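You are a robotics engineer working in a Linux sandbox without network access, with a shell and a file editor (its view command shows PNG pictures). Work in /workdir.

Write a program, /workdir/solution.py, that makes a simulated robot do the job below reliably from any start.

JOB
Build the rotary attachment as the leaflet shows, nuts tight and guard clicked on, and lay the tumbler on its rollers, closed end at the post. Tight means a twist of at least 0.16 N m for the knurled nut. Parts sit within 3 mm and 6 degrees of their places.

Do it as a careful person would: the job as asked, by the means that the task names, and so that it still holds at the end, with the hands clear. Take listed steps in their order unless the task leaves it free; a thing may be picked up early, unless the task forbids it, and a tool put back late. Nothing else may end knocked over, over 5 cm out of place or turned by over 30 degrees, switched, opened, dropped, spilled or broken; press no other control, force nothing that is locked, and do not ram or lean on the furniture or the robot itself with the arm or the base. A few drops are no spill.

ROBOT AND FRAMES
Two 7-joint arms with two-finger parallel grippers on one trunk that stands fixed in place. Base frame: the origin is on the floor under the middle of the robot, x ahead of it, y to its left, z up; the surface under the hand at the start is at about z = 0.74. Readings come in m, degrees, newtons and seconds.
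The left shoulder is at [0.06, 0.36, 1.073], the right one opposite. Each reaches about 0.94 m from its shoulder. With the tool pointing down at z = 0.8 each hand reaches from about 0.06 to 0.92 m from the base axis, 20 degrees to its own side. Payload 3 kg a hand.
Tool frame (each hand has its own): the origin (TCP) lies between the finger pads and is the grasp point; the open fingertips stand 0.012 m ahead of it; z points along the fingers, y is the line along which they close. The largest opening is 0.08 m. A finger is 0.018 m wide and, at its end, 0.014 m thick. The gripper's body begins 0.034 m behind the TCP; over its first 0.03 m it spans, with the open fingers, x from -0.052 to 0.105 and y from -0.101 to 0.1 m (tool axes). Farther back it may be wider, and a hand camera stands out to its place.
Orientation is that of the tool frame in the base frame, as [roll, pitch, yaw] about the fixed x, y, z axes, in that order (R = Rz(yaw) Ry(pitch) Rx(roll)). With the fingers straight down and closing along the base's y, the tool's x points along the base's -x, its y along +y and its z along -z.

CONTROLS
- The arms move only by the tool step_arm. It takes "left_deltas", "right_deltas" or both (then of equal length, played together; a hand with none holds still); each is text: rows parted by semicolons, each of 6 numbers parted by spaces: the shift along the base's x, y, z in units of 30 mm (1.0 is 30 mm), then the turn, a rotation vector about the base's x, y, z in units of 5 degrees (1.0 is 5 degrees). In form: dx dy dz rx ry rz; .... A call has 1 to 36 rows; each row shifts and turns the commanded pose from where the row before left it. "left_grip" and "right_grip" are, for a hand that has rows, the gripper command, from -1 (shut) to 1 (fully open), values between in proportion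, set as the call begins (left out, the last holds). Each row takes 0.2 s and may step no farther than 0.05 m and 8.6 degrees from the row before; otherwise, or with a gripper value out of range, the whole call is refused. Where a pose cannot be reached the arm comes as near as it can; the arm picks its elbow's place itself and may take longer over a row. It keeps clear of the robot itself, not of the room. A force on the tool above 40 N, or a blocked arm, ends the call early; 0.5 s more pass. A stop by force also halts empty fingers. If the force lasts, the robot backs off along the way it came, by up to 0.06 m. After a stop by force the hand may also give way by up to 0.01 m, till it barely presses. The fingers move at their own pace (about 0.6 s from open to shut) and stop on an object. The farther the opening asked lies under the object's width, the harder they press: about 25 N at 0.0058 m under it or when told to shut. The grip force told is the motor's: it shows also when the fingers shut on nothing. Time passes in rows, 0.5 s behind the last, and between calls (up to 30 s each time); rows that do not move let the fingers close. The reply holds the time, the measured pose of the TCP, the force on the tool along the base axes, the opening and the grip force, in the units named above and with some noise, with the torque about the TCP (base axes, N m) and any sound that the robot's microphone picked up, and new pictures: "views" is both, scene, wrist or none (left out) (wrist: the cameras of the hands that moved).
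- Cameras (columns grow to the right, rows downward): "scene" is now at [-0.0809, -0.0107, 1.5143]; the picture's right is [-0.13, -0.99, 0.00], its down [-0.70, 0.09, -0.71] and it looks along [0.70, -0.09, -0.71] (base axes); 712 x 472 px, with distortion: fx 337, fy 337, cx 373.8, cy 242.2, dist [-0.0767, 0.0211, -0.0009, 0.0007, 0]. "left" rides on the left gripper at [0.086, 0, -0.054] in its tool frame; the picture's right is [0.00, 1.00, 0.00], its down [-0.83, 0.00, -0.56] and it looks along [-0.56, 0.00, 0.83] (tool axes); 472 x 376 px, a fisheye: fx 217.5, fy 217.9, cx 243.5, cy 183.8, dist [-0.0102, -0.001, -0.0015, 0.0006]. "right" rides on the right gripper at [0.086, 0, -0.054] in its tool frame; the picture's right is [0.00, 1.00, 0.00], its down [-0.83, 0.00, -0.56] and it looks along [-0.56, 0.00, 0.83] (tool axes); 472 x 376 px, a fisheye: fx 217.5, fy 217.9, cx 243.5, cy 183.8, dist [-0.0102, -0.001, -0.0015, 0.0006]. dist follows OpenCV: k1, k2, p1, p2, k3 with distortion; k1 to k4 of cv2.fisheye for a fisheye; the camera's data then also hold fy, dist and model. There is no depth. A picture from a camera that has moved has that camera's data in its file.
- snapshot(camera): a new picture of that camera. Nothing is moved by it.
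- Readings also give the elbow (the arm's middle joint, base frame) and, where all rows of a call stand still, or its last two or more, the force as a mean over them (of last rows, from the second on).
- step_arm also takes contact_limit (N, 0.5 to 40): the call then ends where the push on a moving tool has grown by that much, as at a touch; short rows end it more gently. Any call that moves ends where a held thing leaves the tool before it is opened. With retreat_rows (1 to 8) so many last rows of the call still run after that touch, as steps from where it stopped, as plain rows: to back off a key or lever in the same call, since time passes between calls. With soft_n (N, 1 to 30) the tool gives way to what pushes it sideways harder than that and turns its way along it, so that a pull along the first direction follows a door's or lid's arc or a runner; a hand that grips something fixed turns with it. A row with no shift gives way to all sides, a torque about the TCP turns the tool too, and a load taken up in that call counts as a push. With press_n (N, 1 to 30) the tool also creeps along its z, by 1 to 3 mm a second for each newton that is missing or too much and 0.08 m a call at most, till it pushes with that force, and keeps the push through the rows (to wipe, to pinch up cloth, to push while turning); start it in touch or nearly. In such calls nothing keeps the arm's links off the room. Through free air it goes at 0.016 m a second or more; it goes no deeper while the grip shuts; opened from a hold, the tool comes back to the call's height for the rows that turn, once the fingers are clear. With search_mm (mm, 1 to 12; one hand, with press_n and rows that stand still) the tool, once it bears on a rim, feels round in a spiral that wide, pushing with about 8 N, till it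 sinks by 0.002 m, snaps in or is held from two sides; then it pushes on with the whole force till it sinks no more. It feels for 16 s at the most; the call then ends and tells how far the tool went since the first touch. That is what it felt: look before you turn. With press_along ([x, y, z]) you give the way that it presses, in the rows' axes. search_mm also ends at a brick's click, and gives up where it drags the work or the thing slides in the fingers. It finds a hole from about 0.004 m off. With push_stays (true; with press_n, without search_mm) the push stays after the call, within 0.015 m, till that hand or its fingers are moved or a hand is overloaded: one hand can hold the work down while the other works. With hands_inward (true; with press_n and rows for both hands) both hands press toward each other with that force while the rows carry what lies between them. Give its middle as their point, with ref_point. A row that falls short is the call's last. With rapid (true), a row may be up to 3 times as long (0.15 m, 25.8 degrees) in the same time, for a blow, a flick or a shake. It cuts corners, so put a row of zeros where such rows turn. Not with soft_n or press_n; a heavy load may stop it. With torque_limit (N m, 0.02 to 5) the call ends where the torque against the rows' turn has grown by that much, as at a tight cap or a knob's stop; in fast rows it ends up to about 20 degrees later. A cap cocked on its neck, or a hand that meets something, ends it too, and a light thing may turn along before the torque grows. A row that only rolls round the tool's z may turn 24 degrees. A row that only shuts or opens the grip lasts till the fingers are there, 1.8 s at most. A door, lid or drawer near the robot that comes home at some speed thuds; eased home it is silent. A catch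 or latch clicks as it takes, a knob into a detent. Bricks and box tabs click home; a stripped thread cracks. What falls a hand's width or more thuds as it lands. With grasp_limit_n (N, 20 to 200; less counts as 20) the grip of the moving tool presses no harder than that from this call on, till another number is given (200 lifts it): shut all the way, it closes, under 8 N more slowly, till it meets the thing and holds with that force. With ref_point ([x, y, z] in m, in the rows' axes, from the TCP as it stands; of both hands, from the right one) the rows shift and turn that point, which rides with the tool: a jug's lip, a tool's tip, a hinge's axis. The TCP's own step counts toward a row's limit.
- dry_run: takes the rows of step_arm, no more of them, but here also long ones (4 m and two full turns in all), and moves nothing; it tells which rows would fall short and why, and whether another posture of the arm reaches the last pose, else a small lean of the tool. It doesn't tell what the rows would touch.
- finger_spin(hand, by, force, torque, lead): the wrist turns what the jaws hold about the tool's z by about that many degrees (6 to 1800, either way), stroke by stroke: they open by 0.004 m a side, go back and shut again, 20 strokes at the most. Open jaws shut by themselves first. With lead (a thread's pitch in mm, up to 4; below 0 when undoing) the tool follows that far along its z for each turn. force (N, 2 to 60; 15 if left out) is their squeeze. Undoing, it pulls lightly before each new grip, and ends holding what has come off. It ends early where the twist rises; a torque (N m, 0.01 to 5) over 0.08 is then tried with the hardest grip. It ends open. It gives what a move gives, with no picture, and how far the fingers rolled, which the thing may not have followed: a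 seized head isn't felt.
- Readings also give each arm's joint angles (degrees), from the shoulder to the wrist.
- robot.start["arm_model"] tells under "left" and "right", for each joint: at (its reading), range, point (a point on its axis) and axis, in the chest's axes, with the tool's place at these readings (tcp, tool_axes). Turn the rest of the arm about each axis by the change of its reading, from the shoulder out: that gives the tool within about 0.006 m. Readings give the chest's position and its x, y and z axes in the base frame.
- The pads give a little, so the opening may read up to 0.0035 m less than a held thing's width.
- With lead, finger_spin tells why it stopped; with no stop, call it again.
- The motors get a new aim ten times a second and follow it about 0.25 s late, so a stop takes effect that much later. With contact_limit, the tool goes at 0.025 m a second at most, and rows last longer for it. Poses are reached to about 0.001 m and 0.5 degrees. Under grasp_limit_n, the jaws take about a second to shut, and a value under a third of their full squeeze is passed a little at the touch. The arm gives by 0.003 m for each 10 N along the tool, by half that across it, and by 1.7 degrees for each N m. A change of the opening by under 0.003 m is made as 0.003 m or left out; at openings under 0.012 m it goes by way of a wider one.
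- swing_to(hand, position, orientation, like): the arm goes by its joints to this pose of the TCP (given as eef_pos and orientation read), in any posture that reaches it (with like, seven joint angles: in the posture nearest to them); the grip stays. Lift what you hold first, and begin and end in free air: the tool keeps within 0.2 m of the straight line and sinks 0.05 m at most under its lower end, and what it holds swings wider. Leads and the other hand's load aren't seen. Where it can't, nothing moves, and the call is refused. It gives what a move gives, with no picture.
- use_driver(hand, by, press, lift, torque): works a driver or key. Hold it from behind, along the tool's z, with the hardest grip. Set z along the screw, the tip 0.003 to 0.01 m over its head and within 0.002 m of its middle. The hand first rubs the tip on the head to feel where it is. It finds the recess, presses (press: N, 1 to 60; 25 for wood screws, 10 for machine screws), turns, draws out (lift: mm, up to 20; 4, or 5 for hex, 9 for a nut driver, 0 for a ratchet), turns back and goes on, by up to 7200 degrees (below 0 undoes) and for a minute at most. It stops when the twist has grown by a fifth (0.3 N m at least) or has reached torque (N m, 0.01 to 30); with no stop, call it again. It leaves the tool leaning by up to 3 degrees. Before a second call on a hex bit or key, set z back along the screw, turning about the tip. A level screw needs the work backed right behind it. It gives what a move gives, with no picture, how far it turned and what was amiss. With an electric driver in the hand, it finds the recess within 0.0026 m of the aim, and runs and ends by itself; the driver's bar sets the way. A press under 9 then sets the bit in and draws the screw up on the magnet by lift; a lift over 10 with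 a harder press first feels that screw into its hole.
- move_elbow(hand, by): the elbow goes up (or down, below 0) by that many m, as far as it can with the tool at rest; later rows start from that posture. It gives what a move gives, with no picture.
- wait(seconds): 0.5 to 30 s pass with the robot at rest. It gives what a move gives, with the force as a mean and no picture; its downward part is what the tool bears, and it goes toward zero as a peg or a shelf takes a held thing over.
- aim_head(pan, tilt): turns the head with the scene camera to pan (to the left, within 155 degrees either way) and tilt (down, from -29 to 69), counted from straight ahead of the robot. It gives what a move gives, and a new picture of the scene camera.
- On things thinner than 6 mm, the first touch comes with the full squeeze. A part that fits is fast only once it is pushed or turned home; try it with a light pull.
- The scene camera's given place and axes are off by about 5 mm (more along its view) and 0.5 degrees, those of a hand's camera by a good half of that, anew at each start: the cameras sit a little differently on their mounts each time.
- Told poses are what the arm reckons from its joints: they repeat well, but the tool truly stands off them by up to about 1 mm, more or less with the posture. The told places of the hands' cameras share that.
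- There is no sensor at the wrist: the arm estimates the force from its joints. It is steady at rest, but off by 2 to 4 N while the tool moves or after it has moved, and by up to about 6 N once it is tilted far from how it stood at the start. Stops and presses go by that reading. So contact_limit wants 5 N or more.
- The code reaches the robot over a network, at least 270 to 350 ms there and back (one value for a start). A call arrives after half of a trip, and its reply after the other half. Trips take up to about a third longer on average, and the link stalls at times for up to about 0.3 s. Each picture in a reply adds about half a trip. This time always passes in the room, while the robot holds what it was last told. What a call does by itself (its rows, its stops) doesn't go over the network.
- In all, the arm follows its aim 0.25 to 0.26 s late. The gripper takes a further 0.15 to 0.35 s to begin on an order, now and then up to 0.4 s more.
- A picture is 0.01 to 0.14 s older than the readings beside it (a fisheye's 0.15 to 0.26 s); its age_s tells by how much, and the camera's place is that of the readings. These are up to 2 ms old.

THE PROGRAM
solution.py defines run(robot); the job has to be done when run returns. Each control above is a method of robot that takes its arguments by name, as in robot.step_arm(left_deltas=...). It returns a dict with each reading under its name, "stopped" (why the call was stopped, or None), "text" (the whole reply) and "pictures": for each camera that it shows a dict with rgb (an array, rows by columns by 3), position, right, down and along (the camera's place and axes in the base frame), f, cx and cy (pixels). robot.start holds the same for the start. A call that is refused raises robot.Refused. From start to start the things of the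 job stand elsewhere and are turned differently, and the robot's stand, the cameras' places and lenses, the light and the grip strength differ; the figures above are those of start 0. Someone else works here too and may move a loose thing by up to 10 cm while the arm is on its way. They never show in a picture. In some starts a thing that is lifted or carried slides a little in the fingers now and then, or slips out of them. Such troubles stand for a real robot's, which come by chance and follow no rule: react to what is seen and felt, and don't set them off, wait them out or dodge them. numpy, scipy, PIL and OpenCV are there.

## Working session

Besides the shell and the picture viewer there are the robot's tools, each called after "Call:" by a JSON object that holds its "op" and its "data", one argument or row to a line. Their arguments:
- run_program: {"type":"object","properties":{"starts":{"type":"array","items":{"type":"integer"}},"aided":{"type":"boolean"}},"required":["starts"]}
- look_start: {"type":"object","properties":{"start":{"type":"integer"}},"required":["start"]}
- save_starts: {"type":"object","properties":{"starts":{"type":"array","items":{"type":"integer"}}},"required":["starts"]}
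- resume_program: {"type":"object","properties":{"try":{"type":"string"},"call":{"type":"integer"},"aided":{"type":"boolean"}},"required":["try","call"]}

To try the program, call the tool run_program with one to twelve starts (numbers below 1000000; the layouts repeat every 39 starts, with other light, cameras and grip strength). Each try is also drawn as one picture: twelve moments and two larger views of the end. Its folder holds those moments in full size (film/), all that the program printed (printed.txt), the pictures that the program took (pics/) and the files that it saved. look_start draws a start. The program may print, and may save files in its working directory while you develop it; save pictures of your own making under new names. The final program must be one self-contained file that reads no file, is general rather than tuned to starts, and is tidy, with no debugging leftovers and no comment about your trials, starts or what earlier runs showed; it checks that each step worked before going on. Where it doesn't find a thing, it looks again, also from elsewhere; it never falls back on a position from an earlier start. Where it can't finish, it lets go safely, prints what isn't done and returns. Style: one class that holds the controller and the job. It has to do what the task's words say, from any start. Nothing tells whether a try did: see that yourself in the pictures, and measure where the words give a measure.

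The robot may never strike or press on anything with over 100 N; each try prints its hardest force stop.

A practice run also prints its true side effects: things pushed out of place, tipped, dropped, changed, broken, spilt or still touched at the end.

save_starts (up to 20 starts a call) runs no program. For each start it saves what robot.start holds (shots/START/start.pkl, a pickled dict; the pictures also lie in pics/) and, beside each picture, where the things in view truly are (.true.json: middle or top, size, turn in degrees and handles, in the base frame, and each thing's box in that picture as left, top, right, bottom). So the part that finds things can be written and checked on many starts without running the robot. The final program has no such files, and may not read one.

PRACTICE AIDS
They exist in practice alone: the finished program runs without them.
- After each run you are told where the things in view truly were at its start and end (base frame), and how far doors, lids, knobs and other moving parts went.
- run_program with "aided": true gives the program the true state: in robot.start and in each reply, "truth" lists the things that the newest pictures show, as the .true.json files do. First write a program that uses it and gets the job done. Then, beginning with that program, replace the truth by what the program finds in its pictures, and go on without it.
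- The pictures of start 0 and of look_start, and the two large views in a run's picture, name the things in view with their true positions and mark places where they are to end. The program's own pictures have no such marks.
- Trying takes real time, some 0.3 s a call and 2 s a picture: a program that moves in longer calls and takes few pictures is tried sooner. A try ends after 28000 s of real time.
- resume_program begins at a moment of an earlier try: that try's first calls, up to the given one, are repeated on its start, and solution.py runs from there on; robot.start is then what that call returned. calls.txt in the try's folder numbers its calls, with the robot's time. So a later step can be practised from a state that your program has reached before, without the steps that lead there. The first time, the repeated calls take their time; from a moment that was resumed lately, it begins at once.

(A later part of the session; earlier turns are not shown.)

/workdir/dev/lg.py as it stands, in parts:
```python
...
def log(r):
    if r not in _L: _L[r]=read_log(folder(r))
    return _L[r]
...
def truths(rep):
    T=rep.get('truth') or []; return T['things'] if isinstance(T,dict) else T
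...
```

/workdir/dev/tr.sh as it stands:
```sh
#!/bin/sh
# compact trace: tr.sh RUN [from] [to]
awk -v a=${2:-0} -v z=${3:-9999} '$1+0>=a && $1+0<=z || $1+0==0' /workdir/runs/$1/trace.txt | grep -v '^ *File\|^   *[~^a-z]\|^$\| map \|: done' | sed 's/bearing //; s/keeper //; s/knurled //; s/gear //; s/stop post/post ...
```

View /workdir/runs/016_start2/film.png

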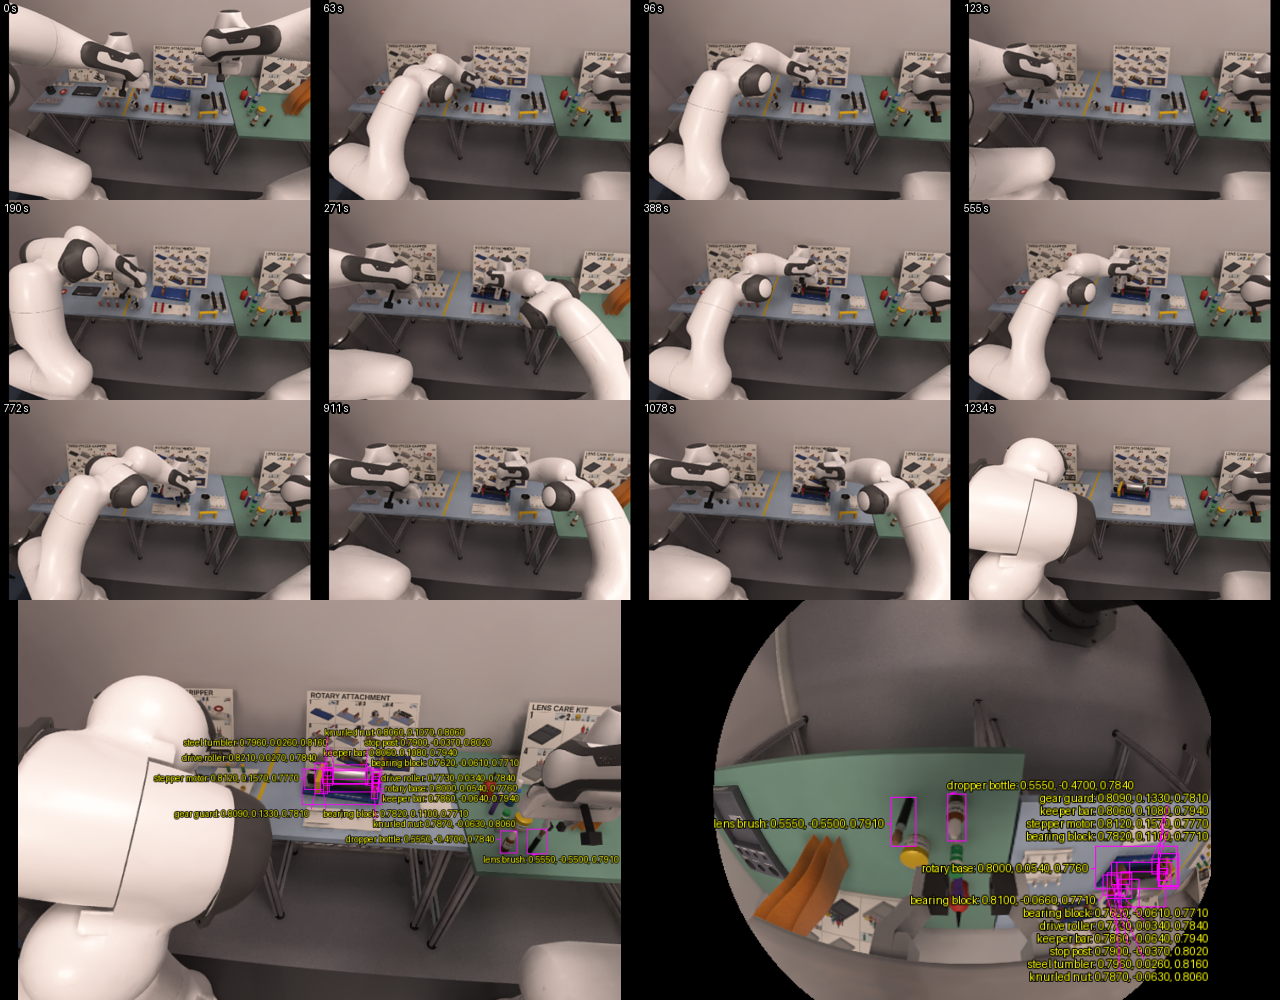

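```bash
cd /workdir/dev; grep -h press ../runs/016_start0/trace.txt ../runs/016_start5/trace.txt | cut -c1-100; python - <<'E'
from lg import *
for r in ('016_start0','016_start2','016_start5','016_start4'):
    for e in log(r):
        ex=[k for k in e['reply'] if not k.startswith(('left','right','chest','head','stopped','truth','pictures','text','clock'))]
        if ex: print(r,e['n'],e['stack'][-40:],{k:e['reply'][k] for k in ex})
    print(r,[(e['n'],t['centre'][2]) for e in log(r) for t in truths(e['reply']) if t['name']=='gear guard' and t['centre'][2]>.775 and t['centre'][2]<.79][:8])
E
./tr.sh 016_start0 465 508
```

```text
 450 1313.8 * press 6 [1.6, -1.0, 4.0] [0.7499, 0.0472, 0.821] None
 451 1314.9 * press 9 [1.1, -0.7, 6.4] [0.75, 0.0471, 0.821] None
 452 1316.1 * press 12 [1.9, -0.6, 9.3] [0.7495, 0.0471, 0.8209] None
 453 1317.2 * press 15 [1.5, -0.5, 9.8] [0.7494, 0.0471, 0.8209] None
 454 1318.3 * press 18 [-0.2, 0.1, 10.8] [0.7499, 0.0469, 0.8209] None
 455 1319.4 * press 21 [0.4, 0.2, 12.4] [0.7499, 0.0469, 0.8208] None
 456 1320.4 * press 24 [0.1, 0.3, 13.7] [0.75, 0.0468, 0.8208] None
 457 1321.5 * press 27 [-0.4, 0.7, 15.4] [0.7502, 0.0468, 0.8208] None
 458 1322.6 * press 30 [-1.1, 1.0, 16.8] [0.7504, 0.0467, 0.8207] None
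 459 1323.6 * press 33 [-3.0, 1.8, 17.3] [0.7499, 0.0468, 0.8198] None
 460 1324.7 * press 36 [-2.0, 1.1, 18.0] [0.75, 0.0468, 0.8198] None
 361 1155.5 * press 6 [-0.4, 0.4, 1.7] [0.7448, 0.2309, 0.8215] None
 362 1156.5 * press 9 [-1.4, -0.1, 5.8] [0.7448, 0.2309, 0.8215] None
 363 1157.6 * press 12 [0.3, -1.4, 5.8] [0.7445, 0.2312, 0.8215] None
 364 1158.7 * press 15 [-1.5, -0.5, 7.0] [0.7449, 0.231, 0.8214] None
 365 1159.8 * press 18 [-1.0, 0.1, 8.9] [0.7448, 0.2309, 0.8214] None
 366 1161.1 * press 21 [-1.1, -1.1, 10.1] [0.7449, 0.2311, 0.8213] None
 367 1162.2 * press 24 [-1.8, -0.1, 11.9] [0.7451, 0.231, 0.8213] None
 368 1163.2 * press 27 [-2.5, -0.7, 13.5] [0.7452, 0.2309, 0.8215] None
 369 1164.3 * press 30 [-3.9, 0.3, 15.3] [0.7453, 0.2307, 0.8214] None
 370 1165.3 * press 33 [-3.3, 0.1, 16.4] [0.7451, 0.2307, 0.8204] None
 371 1166.3 * press 36 [-3.4, 0.0, 15.9] [0.7452, 0.2307, 0.8204] None
016_start0 0  {'arm_model': {'left': {'at': [6.24, 4.66, 4.76, 123.29, -0.58, 51.91, 11.59], 'range': [[-164.0, 164.0], [-99.0, 99.0], [-164.0, 164.0], [6.0, 174.0], [-164.0, 164.0], [-33.0, 179.0], [-209.0, 119.0]], 'point': [[0.06, 0.36, 0.0], [0.06, 0.36, 0.0], [0.0855, 0.3572, 0.315], [0.1662, 0.3415, 0.3083], [0.5131, 0.273, 0.1373], [0.5131, 0.273, 0.1373], [0.5997, 0.2558, 0.0305]], 'axis': [[0.0, 0.0, -1.0], [0.1086, 0.9941, 0.0], [-0.0808, 0.0088, -0.9967], [0.1905, 0.9817, -0.0068], [-0.7734, 0.1544, 0.6148], [0.1966, 0.9805, 0.0012], [-0.0029, -0.0006, 1.0]], 'slides': [False, False, False, False, False, False, False], 'tcp': [0.6, 0.2558, -0.0695], 'tool_axes': [[-1.0, -0.0045, -0.0029], [-0.0045, 1.0, 0.0006], [0.0029, 0.0006, -1.0]]}, 'right': {'at': [5.5, -2.11, 6.14, 124.67, 0.26, 57.41, 11.48], 'range': [[-164.0, 164.0], [-99.0, 99.0], [-164.0, 164.0], [6.0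, 174.0], [-164.0, 164.0], [-33.0, 179.0], [-209.0, 119.0]], 'point': [[0.06, -0.36, 0.0], [0.06, -0.36, 0.0], [0.0484, -0.3611, 0.3158], [0.1291, -0.3445, 0.3188], [0.4897, -0.2708, 0.1817], [0.4897, -0.2708, 0.1817], [0.576, -0.2533, 0.0747]], 'axis': [[0.0, 0.0, 1.0], [-0.0958, 0.9954, 0.0], [-0.0367, -0.0035, 0.9993], [-0.2016, 0.9795, -0.0039], [0.8259, 0.1678, -0.5382], [-0.1992, 0.98, -0.0001], [0.0005, 0.0, -1.0]], 'slides': [False, False, False, False, False, False, False], 'tcp': [0.5761, -0.2533, -0.0253], 'tool_axes': [[-1.0, -0.0002, -0.0005], [-0.0002, 1.0, 0.0], [0.0005, 0.0, -1.0]]}}}
016_start0 459 click>move {'heard': 'snap'}
016_start0 [(443, 0.782), (444, 0.782), (445, 0.782), (446, 0.782), (447, 0.782), (448, 0.782), (449, 0.782), (450, 0.782)]
016_start2 0  {'arm_model': {'left': {'at': [8.32, -11.86, 7.22, 141.0, 1.9, 50.85, 14.21], 'range': [[-164.0, 164.0], [-99.0, 99.0], [-164.0, 164.0], [6.0, 174.0], [-164.0, 164.0], [-33.0, 179.0], [-209.0, 119.0]], 'point': [[0.06, 0.36, 0.0], [0.06, 0.36, 0.0], [-0.0043, 0.3694, 0.3093], [0.0735, 0.3475, 0.3261], [0.4118, 0.2593, 0.1472], [0.4118, 0.2593, 0.1472], [0.497, 0.2377, 0.0401]], 'axis': [[0.0, 0.0, -1.0], [0.1446, 0.9895, 0.0], [0.2033, -0.0297, -0.9787], [0.2652, 0.9639, 0.0258], [-0.7512, 0.1897, 0.6322], [0.245, 0.9695, 0.0001], [0.001, -0.0004, 1.0]], 'slides': [False, False, False, False, False, False, False], 'tcp': [0.4969, 0.2378, -0.0599], 'tool_axes': [[-1.0, -0.0005, 0.001], [-0.0005, 1.0, 0.0004], [-0.001, 0.0004, -1.0]]}, 'right': {'at': [17.49, -6.8, 5.57, 123.59, 0.68, 63.1, 22.5], 'range': [[-164.0, 164.0], [-99.0, 99.0], [-164.0, 164.0], [6.0, 174.0], [-164.0, 164.0], [-33.0, 179.0], [-209.0, 119.0]], 'point': [[0.06, -0.36, 0.0], [0.06, -0.36, 0.0], [0.0243, -0.3713, 0.3138], [0.0996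, -0.3391, 0.3235], [0.4497, -0.1916, 0.2239], [0.4497, -0.1916, 0.2239], [0.5311, -0.1576, 0.117]], 'axis': [[0.0, 0.0, 1.0], [-0.3005, 0.9538, 0.0], [-0.113, -0.0356, 0.993], [-0.3911, 0.9203, -0.0115], [0.8234, 0.3442, -0.4512], [-0.3861, 0.9224, -0.0008], [0.0016, -0.0002, -1.0]], 'slides': [False, False, False, False, False, False, False], 'tcp': [0.5313, -0.1576, 0.017], 'tool_axes': [[-1.0, -0.0037, -0.0016], [-0.0037, 1.0, -0.0002], [0.0016, -0.0002, -1.0]]}}}
016_start2 355 click>move {'heard': 'snap'}
016_start2 [(339, 0.782), (340, 0.782), (341, 0.782), (342, 0.782), (343, 0.782), (344, 0.782), (345, 0.782), (346, 0.782)]
016_start5 0  {'arm_model': {'left': {'at': [-3.32, -12.62, -1.91, 137.15, -0.52, 55.49, -4.96], 'range': [[-164.0, 164.0], [-99.0, 99.0], [-164.0, 164.0], [6.0, 174.0], [-164.0, 164.0], [-33.0, 179.0], [-209.0, 119.0]], 'point': [[0.06, 0.36, 0.0], [0.06, 0.36, 0.0], [-0.0089, 0.356, 0.3084], [0.0713, 0.3634, 0.3264], [0.433, 0.3951, 0.1767], [0.433, 0.3951, 0.1767], [0.5206, 0.4027, 0.0696]], 'axis': [[0.0, 0.0, -1.0], [-0.0579, 0.9983, 0.0], [0.2181, 0.0126, -0.9758], [-0.0904, 0.9959, -0.0073], [-0.8208, -0.0704, 0.5669], [-0.0853, 0.9964, 0.0001], [0.0004, -0.0001, 1.0]], 'slides': [False, False, False, False, False, False, False], 'tcp': [0.5206, 0.4027, -0.0304], 'tool_axes': [[-1.0, 0.0012, 0.0004], [0.0012, 1.0, 0.0001], [-0.0004, 0.0001, -1.0]]}, 'right': {'at': [29.03, -1.39, 5.01, 132.73, 0.17, 48.66, 33.91], 'range': [[-164.0, 164.0], [-99.0, 99.0], [-164.0, 164.0], [6.0, 174.0], [-164.0, 164.0], [-33.0, 179.0], [-209.0, 119.0]], 'point': [[0.06, -0.36, 0.0], [0.06, -0.36, 0.0], [0.0533, -0.3637, 0.3159], [0.1216, -0.3175, 0.3179], [0.4059, -0.126, 0.1262], [0.4059, -0.126, 0.1262], [0.4789, -0.0769, 0.0191]], 'axis': [[0.0, 0.0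, 1.0], [-0.4853, 0.8744, 0.0], [-0.0212, -0.0118, 0.9997], [-0.5597, 0.8287, -0.0021], [0.6229, 0.4191, -0.6606], [-0.5581, 0.8297, 0.0001], [-0.0002, 0.0, -1.0]], 'slides': [False, False, False, False, False, False, False], 'tcp': [0.4789, -0.0769, -0.0809], 'tool_axes': [[-1.0, -0.0002, 0.0002], [-0.0002, 1.0, 0.0], [-0.0002, 0.0, -1.0]]}}}
016_start5 370 click>move {'heard': 'snap'}
016_start5 [(355, 0.782), (356, 0.782), (357, 0.782), (358, 0.782), (359, 0.782), (360, 0.782), (361, 0.782), (362, 0.782)]
016_start4 0  {'arm_model': {'left': {'at': [6.06, -6.73, 4.77, 132.56, 0.67, 54.14, 10.39], 'range': [[-164.0, 164.0], [-99.0, 99.0], [-164.0, 164.0], [6.0, 174.0], [-164.0, 164.0], [-33.0, 179.0], [-209.0, 119.0]], 'point': [[0.06, 0.36, 0.0], [0.06, 0.36, 0.0], [0.0232, 0.3639, 0.3138], [0.1036, 0.3485, 0.3235], [0.4571, 0.2826, 0.1654], [0.4571, 0.2826, 0.1654], [0.5437, 0.2667, 0.0585]], 'axis': [[0.0, 0.0, -1.0], [0.1056, 0.9944, 0.0], [0.1166, -0.0124, -0.9931], [0.1873, 0.9822, 0.0097], [-0.7973, 0.1462, 0.5857], [0.1806, 0.9836, 0.0003], [-0.0003, -0.0003, 1.0]], 'slides': [False, False, False, False, False, False, False], 'tcp': [0.5437, 0.2668, -0.0415], 'tool_axes': [[-1.0, 0.0003, -0.0003], [0.0003, 1.0, 0.0003], [0.0003, 0.0003, -1.0]]}, 'right': {'at': [14.37, 3.11, 4.78, 115.89, -0.2, 60.93, 19.4], 'range': [[-164.0, 164.0], [-99.0, 99.0], [-164.0, 164.0], [6.0, 174.0], [-164.0, 164.0], [-33.0, 179.0], [-209.0, 119.0]], 'point': [[0.06, -0.36, 0.0], [0.06, -0.36, 0.0], [0.0766, -0.3557, 0.3155], [0.1544, -0.3287, 0.3111], [0.5093, -0.2049, 0.1972], [0.5093, -0.2049, 0.1972], [0.5925, -0.1757, 0.0903]], 'axis': [[0.0, 0.0, 1.0], [-0.2482, 0.9687, 0.0], [0.0525, 0.0135, 0.9985], [-0.328, 0.9447, 0.0045], [0.8256, 0.289, -0.4846], [-0.3296, 0.9441, 0.0014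], [0.001, 0.0019, -1.0]], 'slides': [False, False, False, False, False, False, False], 'tcp': [0.5926, -0.1755, -0.0097], 'tool_axes': [[-1.0, 0.0026, -0.001], [0.0026, 1.0, 0.0019], [0.001, 0.0019, -1.0]]}}}
016_start4 []
 467 1344.4 held(slid [4.9 -0.1 -2.8] 2.1) post q0.71 [761 -128 847] err [-1.4 -6. 1.8] yaw 78.6/18.0 t 1.9/1
 467 1344.4 base(True moved [0.5 1. ] 0.30) base q0.82 [756 -32 778] err [1.1 -0.7 1.9] yaw -86.5/-86.0 t 0.0/0
 468 1346.1 held(slid [0. -0. -0.] 0.0) post q0.68 [762 -123 844] err [-0.4 -6.7 1.9] yaw 78.7/18.0 t 0.2/2
 468 1346.1 base(True moved [0.3 0.2] 0.12) base q0.80 [756 -31 778] err [1.4 -0.4 2.3] yaw -86.3/-86.0 t 0.1/0
 470 1349.7 * the post is held up 24 mm above its place
 473 1357.7 * the post is held up 24 mm above its place
 476 1365.7 * the post is held up 23 mm above its place
 479 1373.6 * the post is held up 23 mm above its place
 484 1384.5 held(slid [5.8 -0. -2.2] 7.1) post q0.71 [761 -128 848] err [-0.9 -7. 2.5] yaw 78.7/18.0 t 7.0/6
 484 1384.5 base(True moved [-0.4 -0.3] 0.06) base q0.80 [756 -32 778] err [1. -0.8 2.3] yaw -86.4/-86.0 t 0.1/0
 485 1387.3 held(slid [0.1 0. -0. ] 0.0) post q0.63 [761 -122 846] err [-0.8 -7.4 1.6] yaw 78.7/19.0 t 0.3/0
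 485 1387.3 base(True moved [-0.1 -0.3] 0.01) base q0.75 [756 -32 778] err [0.9 -1.1 1.9] yaw -86.4/-86.0 t 0.1/0
 487 1390.8 * the post is held up 25 mm above its place
 490 1398.8 * the post is held up 24 mm above its place
 493 1406.8 * the post is held up 24 mm above its place
 496 1414.9 * the post is held up 24 mm above its place
 500 1424.5 * the post does not go in
 504 1432.1 * the post is not where it was; looking for it
 506 1440.0 confirm(moved 1.8) post q0.16 [593 -111 793] err [-13. -38.4 40.7] yaw 59.9/-32.0 t 0.0/90
 506 1440.0 * no hand has room for the post
 508 1448.3 * no hand has room for the post
 ENTRY = lambda b: b.build()
RuntimeError: the post could not be mounted
```

```bash
cd /workdir; ls; ls parts dev; wc -l parts/*; cat build.sh
```

```text
build.sh
dev
parts
pics
runs
shots
solution.py
src
start0
dev:
a.png
cam.py
ev.py
legs0.pkl
legs1.pkl
legs10.pkl
legs11.pkl
legs12.pkl
legs13.pkl
legs14.pkl
legs15.pkl
legs16.pkl
legs17.pkl
legs18.pkl
legs19.pkl
legs2.pkl
legs20.pkl
legs21.pkl
legs22.pkl
legs23.pkl
legs24.pkl
legs25.pkl
legs26.pkl
legs27.pkl
legs28.pkl
legs29.pkl
legs3.pkl
legs30.pkl
legs31.pkl
legs32.pkl
legs33.pkl
legs34.pkl
legs35.pkl
legs36.pkl
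legs37.pkl
legs38.pkl
legs4.pkl
legs5.pkl
legs6.pkl
legs7.pkl
legs8.pkl
legs9.pkl
lg.py
lib0.py
lib1.py
m.png
m1.png
m2.png
m2.py
m3.png
meas.py
mont.py
o1.txt
o2.txt
off.py
par1.pkl
par2.pkl
prof
sol.py
t1.py
t2.py
t3.py
t4.py
t5.py
t6.py
t7.py
tr.sh
truth.py
u1.py
u2.py
u3.py
u4.py
u5.py
v1.py
v2.py
v3.py
v4.py
v5.py
v6.py
x1.py
z_dev.py

parts:
a_geom.py
b_parts.py
c_vision.py
d_plan.py
e_job.py
f_job.py
  198 parts/a_geom.py
  124 parts/b_parts.py
  289 parts/c_vision.py
  293 parts/d_plan.py
  394 parts/e_job.py
  262 parts/f_job.py
 1560 total
#!/bin/sh
# ./build.sh            -> dev/sol.py (with dev layer)
# ./build.sh go [extra] -> also solution.py with dev layer (+ extra line);  ./build.sh final -> clean solution.py
cd /workdir && cat parts/[a-y]_*.py dev/z_dev.py > dev/sol.py
if [ "$1" = "go" ]; then cp dev/sol.py solution.py; echo "$2" >> solution.py; fi
if [ "$1" = "final" ]; then cat parts/[a-y]_*.py > solution.py; fi
```

```bash
cd /workdir; cat parts/a_geom.py parts/b_parts.py
```

```text
"""Builds the rotary attachment in the leaflet's order and lays the tumbler on its rollers.

Every part has a model made of boxes and rods. The hand cameras find the parts by colour and fit the
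models to the edges in the pictures; the same models give a height map against which grasps, paths
and hand-overs are planned. Each part is looked at before it is taken, in the hand above its pins,
and again when it is seated.
"""
import itertools
import math
from functools import lru_cache
from types import SimpleNamespace as Record

import cv2
import numpy as np
from scipy.spatial.transform import Rotation

MM = 0.001
X, Y, Z = np.eye(3)
TABLE = 0.74
HANDS = {'left': 1, 'right': -1}


# ---------------------------------------------------------------------------------------- geometry

def frame(at=(0, 0, 0), turn=None):
    """A rigid transform from a position and a rotation matrix."""
    T = np.eye(4)
    T[:3, 3] = at
    if turn is not None:
        T[:3, :3] = turn
    return T


def rot(axis, degrees):
    """The rotation matrix for a turn about a unit axis."""
    return cv2.Rodrigues(np.asarray(axis, float) * math.radians(degrees))[0]


def rotvec(turn):
    return Rotation.from_matrix(turn).as_rotvec()


def swing(start, end):
    """The smallest rotation that takes one unit vector to another."""
    axis = np.cross(start, end)
    if np.linalg.norm(axis) < 1e-9:
        axis = np.cross(start, np.roll(start, 1) + [0.1, 0.2, 0.3])
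    return rot(unit(axis), angle(start, end))


def angle(a, b):
    return math.degrees(math.acos(np.clip(np.dot(a, b), -1, 1)))


def unit(v):
    v = np.asarray(v, float)
    return v / (np.linalg.norm(v, axis=-1, keepdims=True) + 1e-12)


def inverse(T):
    return frame(-T[:3, :3].T @ T[:3, 3], T[:3, :3].T)


def carry(T, points):
    return np.asarray(points, float) @ T[:3, :3].T + T[:3, 3]


def shifted(T, shift):
    return frame(T[:3, 3] + shift, T[:3, :3])


def turned(T, turn, pivot):
    """A pose rotated about a point."""
    return frame(pivot + turn @ (T[:3, 3] - pivot), turn @ T[:3, :3])


def box(stuff, x, y, z):
    """A box from its bounds in millimetres."""
    bounds = np.sort(np.array([x, y, z], float)) * MM
    return Record(stuff=stuff, round=False, pose=frame(bounds.mean(1)), half=(bounds[:, 1] - bounds[:, 0]) / 2)


def rod(stuff, diameter, x, y, z):
    """A cylinder in millimetres; of x, y and z the one along its axis is a (low, high) pair."""
    axis = [np.ndim(v) for v in (x, y, z)].index(1)
    low, high = (x, y, z)[axis]
    turn = np.roll(np.eye(3), axis + 1, axis=0)
    return Record(stuff=stuff, round=True, pose=frame([np.mean(v) * MM for v in (x, y, z)], turn),
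                  half=np.array([diameter, diameter, high - low]) * MM / 2)


def moved(solid, T):
    return Record(stuff=solid.stuff, round=solid.round, pose=T @ solid.pose, half=solid.half)


def gather(placed):
    """Packs (shape, pose) pairs into arrays of solids in the base frame."""
    rows = [(i, solid, pose @ solid.pose) for i, (shape, pose) in enumerate(placed) for solid in shape]
    poses = np.array([r[2] for r in rows])
    return Record(owner=np.array([r[0] for r in rows]), stuff=np.array([r[1].stuff for r in rows]),
                  round=np.array([r[1].round for r in rows]), half=np.array([r[1].half for r in rows]),
                  R=poses[:, :3, :3], at=poses[:, :3, 3])


def cast(solids, origin, rays):
    """The first solid on each ray (-1 for none), the distance to it and its normal there."""
    o = np.einsum('mji,mj->mi', solids.R, origin - solids.at)
    reach = np.linalg.norm(solids.half, axis=1)[:, None]
    ahead = (solids.at - origin) @ rays.T
    m, n = np.nonzero((ahead > -reach) & ((o * o).sum(1)[:, None] - ahead ** 2 < reach ** 2))
    o, h, is_round = o[m], solids.half[m], solids.round[m]
    d = np.einsum('kji,kj->ki', solids.R[m], rays[n])
    d[np.abs(d) < 1e-9] = 1e-9
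    enter, leave = (-np.sign(d) * h - o) / d, (np.sign(d) * h - o) / d
    a, b = (d[:, :2] ** 2).sum(1), (d[:, :2] * o[:, :2]).sum(1)
    root = np.sqrt(np.maximum(b * b - a * ((o[:, :2] ** 2).sum(1) - h[:, 0] ** 2), 0))
    enter[is_round, :2] = ((-b - root) / a)[is_round, None]
    leave[is_round, :2] = ((-b + root) / a)[is_round, None]
    t, face = enter.max(1), enter.argmax(1)
    hits = np.nonzero((t < leave.min(1)) & (t > 0))[0]
    hits = hits[np.argsort(-t[hits])]
    first = np.full(len(rays), -1)
    first[n[hits]] = hits
    seen = first >= 0
    k = first[seen]
    local = np.eye(3)[face[k]] * -np.sign(d[k])
    curved = is_round[k] & (face[k] < 2)
    local[curved] = unit((o[k] + t[k, None] * d[k]) * [1, 1, 0])[curved]
    index, distance, normal = np.full(len(rays), -1), np.full(len(rays), 9.0), np.zeros((len(rays), 3))
    index[seen], distance[seen], normal[seen] = m[k], t[k], np.einsum('kij,kj->ki', solids.R[m[k]], local)
    return index, distance, normal


def from_above(shape, pose, xs, ys):
    """The height (-1 where there is none) and the stuff of a shape over a grid."""
    eye = pose[:3, 3] + 100 * Z
    grid = np.stack(np.meshgrid(xs, ys, [pose[2, 3]], indexing='ij'), -1).reshape(-1, 3)
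    solids = gather([(shape, pose)])
    rays = unit(grid - eye)
    index, distance, _ = cast(solids, eye, rays)
    height = np.where(index >= 0, eye[2] + distance * rays[:, 2], -1)
    stuff = np.where(index >= 0, solids.stuff[index], '')
    return height.reshape(len(xs), -1).astype(np.float32), stuff.reshape(len(xs), -1)


def gap(shape, points):
    """The signed distance of points from a shape."""
    least = np.full(points.shape[:-1], np.inf)
    for solid in shape:
        local = carry(inverse(solid.pose), points)
        q = np.abs(local) - solid.half
        if solid.round:
            q = np.stack([np.hypot(local[..., 0], local[..., 1]) - solid.half[0], q[..., 2]], -1)
        least = np.minimum(least, np.linalg.norm(np.maximum(q, 0), axis=-1) + np.minimum(q.max(-1), 0))
    return least


def skin(shape, pitch):
    """Points spread over the surfaces of a shape."""
    points = []
    for solid in shape:
        axes = [np.linspace(-1, 1, int(2 * h / pitch) + 2) for h in solid.half]
        grid = np.stack(np.meshgrid(*axes), -1).reshape(-1, 3)
        grid = grid[np.abs(grid).max(1) == 1]
        if solid.round:
            grid[:, :2] = unit(grid[:, :2]) * np.abs(grid[:, :2]).max(1, keepdims=True)
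        points.append(carry(solid.pose, grid * solid.half))
    return np.vstack(points)


def creases(shape, eye, pitch):
    """Points and directions along the edges and outlines of a shape, for an eye in its frame."""
    points, tangents = [], []
    for solid in shape:
        radius, _, height = solid.half
        if solid.round:
            angles = np.linspace(0, 2 * np.pi, int(np.clip(2 * np.pi * radius / pitch, 6, 80)), endpoint=False)
            ring = np.stack([np.cos(angles), np.sin(angles), 0 * angles], 1)
            for end in (height, -height) if height > 0.3 * MM else (0,):
                points.append(carry(solid.pose, ring * radius + end * Z))
                tangents.append(ring[:, [1, 0, 2]] * [-1, 1, 0] @ solid.pose[:3, :3].T)
            ex, ey, _ = (eye - solid.pose[:3, 3]) @ solid.pose[:3, :3]
            spread = math.acos(min(1, radius / (math.hypot(ex, ey) + 1e-9)))
            sides = [math.atan2(ey, ex) + side * spread for side in (1, -1)]
            lines = [(2, radius * np.array([[math.cos(a), math.sin(a), 0] for a in sides]))]
        else:
            corners = np.array([[0, 1, 1], [0, 1, -1], [0, -1, 1], [0, -1, -1]])
            lines = [(axis, np.roll(corners, axis, 1) * solid.half) for axis in range(3)]
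        for axis, starts in lines:
            if solid.half[axis] > 0.3 * MM:
                count = int(np.clip(2 * solid.half[axis] / pitch, 2, 60))
                local = np.repeat(starts[:, None], count, 1)
                local[..., axis] = ((np.arange(count) + 0.5) / count * 2 - 1) * solid.half[axis]
                points.append(carry(solid.pose, local.reshape(-1, 3)))
                tangents.append(np.tile(solid.pose[:3, axis], (len(points[-1]), 1)))
    return np.vstack(points), np.vstack(tangents)


# ------------------------------------------------------------------------------------------- parts

SIDES = (1, -1)
PLATE_TOP = 14
ROWS = (-54.5, 118.5)
LYING = rot(Y, 90)


def kind_of(name, stuff, shape, rests=(Z,), halves=False, pinches=(), seats=(), sign=None, loose=False, entry=(0, 0, 0)):
    """A kind of thing.

    stuff: the colour it is found by; rests: the own axes that can point up; halves: whether half a
    turn about its z leaves it the same; pinches: (point in mm, closing axis, width in mm, cost);
    seats: its places in the plate's frame; sign: the shape to scan for, if not the whole;
    loose: whether it often lies askew; entry: where it is lowered to, from its seat, in mm.
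    """
    is_round = all(solid.round for solid in shape)
    points = skin(shape, 4 * MM)
    turns = range(0, 360, 15) if is_round else (0, 180) if halves else (0,)
    return Record(name=name, stuff=stuff, shape=shape, rests=rests, round=is_round, pinches=pinches,
                  turns=np.array([frame(turn=rot(Z, a)) for a in turns]), seats=seats, sign=sign or shape,
                  loose=loose, entry=np.array(entry) * MM, skin=points,
                  pivot=next(solid for solid in shape if solid.stuff == stuff).pose[:3, 3], middle=(points.min(0) + points.max(0)) / 2,
                  radius=np.linalg.norm(np.ptp(points, axis=0)) / 2)


def seat(u, v, height, turn=None):
    return frame(np.array([u, v, PLATE_TOP + height]) * MM, turn)


def pins(diameter, us, vs, top):
    return [rod('steel', diameter, u, v, (13, top)) for u in us for v in vs]


BASE = kind_of('base', 'blue', [box('blue', (-140, 140), (-60, 60), (3, 13.3))]
               + pins(4.5, [-113.5], (29, -29), 27) + pins(4, [-80], (50, -50), 24) + pins(5.5, [90.5], [0], 36)
               + pins(4.5, ROWS, (35, -35), 58) + pins(4, ROWS, (13, -13), 25) + pins(5.5, ROWS, [0], 73),
               sign=[box('blue', (-140, 140), (-60, 60), (3, 13.3))])
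TRAY = kind_of('tray', 'white', [box('white', (-45, 45), (-129, 129), (0, 5))]
               + [box('white', (22 * s, 31 * s), (20, 122), (5, 13)) for s in SIDES]
               + [rod('steel', 4, 0, y, (5, 12)) for y in (0, -55)],
               sign=[box('white', (-45, 45), (-129, 129), (0, 5))])
LEAFLET = kind_of('leaflet', 'white', [moved(box('white', (0, 1), (-211, 211), (0, 297)), frame(2 * MM * Z, rot(Y, 30)))],
                  sign=[box('white', (0, 16), (-211, 211), (0, 4))])
CRADLE = kind_of('cradle', 'white', [box('white', (-50, 68), (-29, 29), (0, 4))]
                 + [box('white', x, (-29, 29), (4, 10)) for x in ((-42, -30), (48, 60))]
                 + [box('white', x, (13.5 * s, 20 * s), (10, 25)) for x in ((-42, -30), (48, 60)) for s in SIDES])
BLOCK = kind_of('bearing block', 'brass', [box('brass', (-8, 8), (-17, 17), (0, 26))]
                + [box('brass', (-8, 8), (5 * s, 17 * s), (26, 35)) for s in SIDES]
                + [rod('dark', 5.5, 0, 11 * s, z) for s in SIDES for z in ((35, 35.1), (-0.1, 0))],
                rests=(Z, X, Y, -Z), halves=True,
                pinches=[((0, 0, 25), X, 16, 0), ((0, 0, 17), X, 16, 0.6), ((0, 0, 20), Y, 34, 1)],
                seats=[seat(u, v, 0) for u in ROWS for v in (24, -24)])
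MOTOR = kind_of('motor', 'black', [box('steel', (-21, 21), (-36, 36), (0, 8)), box('black', (-13, 13), (-21, 21), (8, 46)),
                                   box('white', (-10.3, 10.3), (-7.1, 7.1), (46, 46.1)),
                                   rod('steel', 5, (21, 29), 0, 24.5), rod('white', 19, (29, 39), 0, 24.5)]
                + [box('steel', (13 * s, 21 * s), (-21, 21), (8, 46)) for s in SIDES]
                + [rod('dark', 6.6, 0, 29 * s, (8, 8.1)) for s in SIDES],
                rests=(Z, X, -Z),
                pinches=[((0, 0, 32), Y, 42, 0), ((0, 0, 43), X, 42, 1)]
                + [((0, y * s, z), X, 42, 3) for y, z in ((16, 40), (20, 30), (20, 18)) for s in SIDES],
                seats=[seat(-113.5, 0, 0)])
ROLLER = kind_of('roller', 'black', [rod('black', 26, 0, 0, (-66, 83.5)), rod('white', 30, 0, 0, (-107.5, -97.5)),
                                     rod('steel', 8, 0, 0, (-97.5, -66)), rod('steel', 8, 0, 0, (83.5, 108))],
                 rests=(X,), loose=True, pinches=[((0, 0, 8 + d), Y, 26, abs(d) / 40) for d in (0, -20, 20, -55, 60)],
                 seats=[seat(23.5, v, 30, LYING) for v in (24, -24)])
BAR = kind_of('keeper bar', 'red', [box('red', (-8, 8), (-43, 43), (0, 10))]
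              + [rod('dark', d, 0, y, (10, 10.1)) for d, y in ((7, 0), (6, 35), (6, -35))],
              rests=(Z, X), halves=True, loose=True,
              pinches=[((0, y, 8), X, 16, abs(y) / 25) for y in (0, 14, -14, 30, -30)], seats=[seat(u, 0, 35) for u in ROWS])
NUT = kind_of('knurled nut', 'black', [rod('black', 22.3, 0, 0, (5, 15)), rod('steel', 12, 0, 0, (0, 5)),
                                       rod('dark', 6, 0, 0, (15, 15.1)), rod('dark', 6, 0, 0, (-0.1, 0))],
              rests=(Z, unit(X + Z), X, -Z), loose=True, pinches=[((0, 0, 11), Y, 22, 0)], seats=[seat(u, 0, 45) for u in ROWS], entry=(0, 0, 6))
GUARD = kind_of('gear guard', 'yellow', [box('yellow', (-9.5, 9.5), (-56, 56), (50, 54))]
                + [box('yellow', (-9.5, 9.5), (42 * s, 56 * s), (0, 50)) for s in SIDES],
                rests=(Z, X, -Z), halves=True,
                pinches=[((0, y, 53), X, 19, abs(y) / 60) for y in (0, 33, -33)]
                + [((0, 49 * s, 50), X, 19, 0.4) for s in SIDES] + [((0, 49 * s, 25), Y, 14, 2) for s in SIDES],
                seats=[seat(-80, 0, 0)])
POST = kind_of('stop post', 'green', [rod('white', 13.6, 0, 0, (0, 78)), rod('green', 13.6, 0, 0, (78, 95.5))],
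               rests=(Z, X), pinches=[((0, 0, 84), Y, 14, 0), ((0, 0, 62), Y, 14, 0.5)], seats=[seat(90.5, 0, 0)])
TUMBLER = kind_of('tumbler', 'black', [rod('mirror', 56, 0, 0, (0, 112)), rod('black', 53, 0, 0, (112, 112.1))],
                  rests=(Z, X), pinches=[((0, 0, z), Y, 56, (z - 56) / 40) for z in (56, 75, 85, 92, 99)],
                  seats=[seat(82.5, 0, 63.2, LYING.T)], entry=(-7, 0, 0))
ORDER = (BLOCK, MOTOR, ROLLER, BAR, NUT, GUARD, POST, TUMBLER)

HAND_BODY = [box('hand', (-21, 21), (-103, 103), (-100, -34)), box('hand', (20, 105), (-13, 13), (-85, -40)),
             box('hand', (-52, -20), (-25, 25), (-85, -38)), rod('hand', 96, 0, 0, (-260, -100))]


def fingers(opening, grow=0):
    """Both fingers in the tool frame at an opening (m), thickened by some millimetres."""
    inner = opening / MM / 2
    pieces = ((9, 0, 14.5, -6, 12), (9.5, 4, 21, -14, -5), (10.5, 3, 28, -34, -14))
    return [box('hand', (-w - grow, w + grow), (s * (inner + near), s * (inner + far + grow)), (back - grow, tip + grow))
            for w, near, far, back, tip in pieces for s in SIDES]


def resting(kind, up, yaw, at):
    """The pose of a thing that stands over a point with the given own axis up."""
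    turn = rot(Z, yaw) @ swing(up, Z)
    centre = turn @ kind.middle
    return frame(np.asarray(at) - [centre[0], centre[1], (kind.skin @ turn[2]).min()], turn)


def middle(thing):
    return carry(thing.pose, thing.kind.middle)


def mismatch(kind, a, b):
    """The distance (m) and the angle (degrees) between two poses of a thing, symmetry allowed for."""
    distance = np.linalg.norm(carry(a, kind.middle) - carry(b, kind.middle))
    if kind.round:
        return distance, angle(a[:3, 2], b[:3, 2])
    return distance, math.degrees(min(np.linalg.norm(rotvec((a @ turn)[:3, :3] @ b[:3, :3].T)) for turn in kind.turns))



def overlap(a, b):
    """Whether two things of one kind are taken to be in the same place."""
    inside = gap(a.kind.shape, carry(inverse(b.pose) @ a.pose, a.kind.skin)).min() < -3 * MM
    return inside or np.linalg.norm(middle(a) - middle(b)) < 0.012
```

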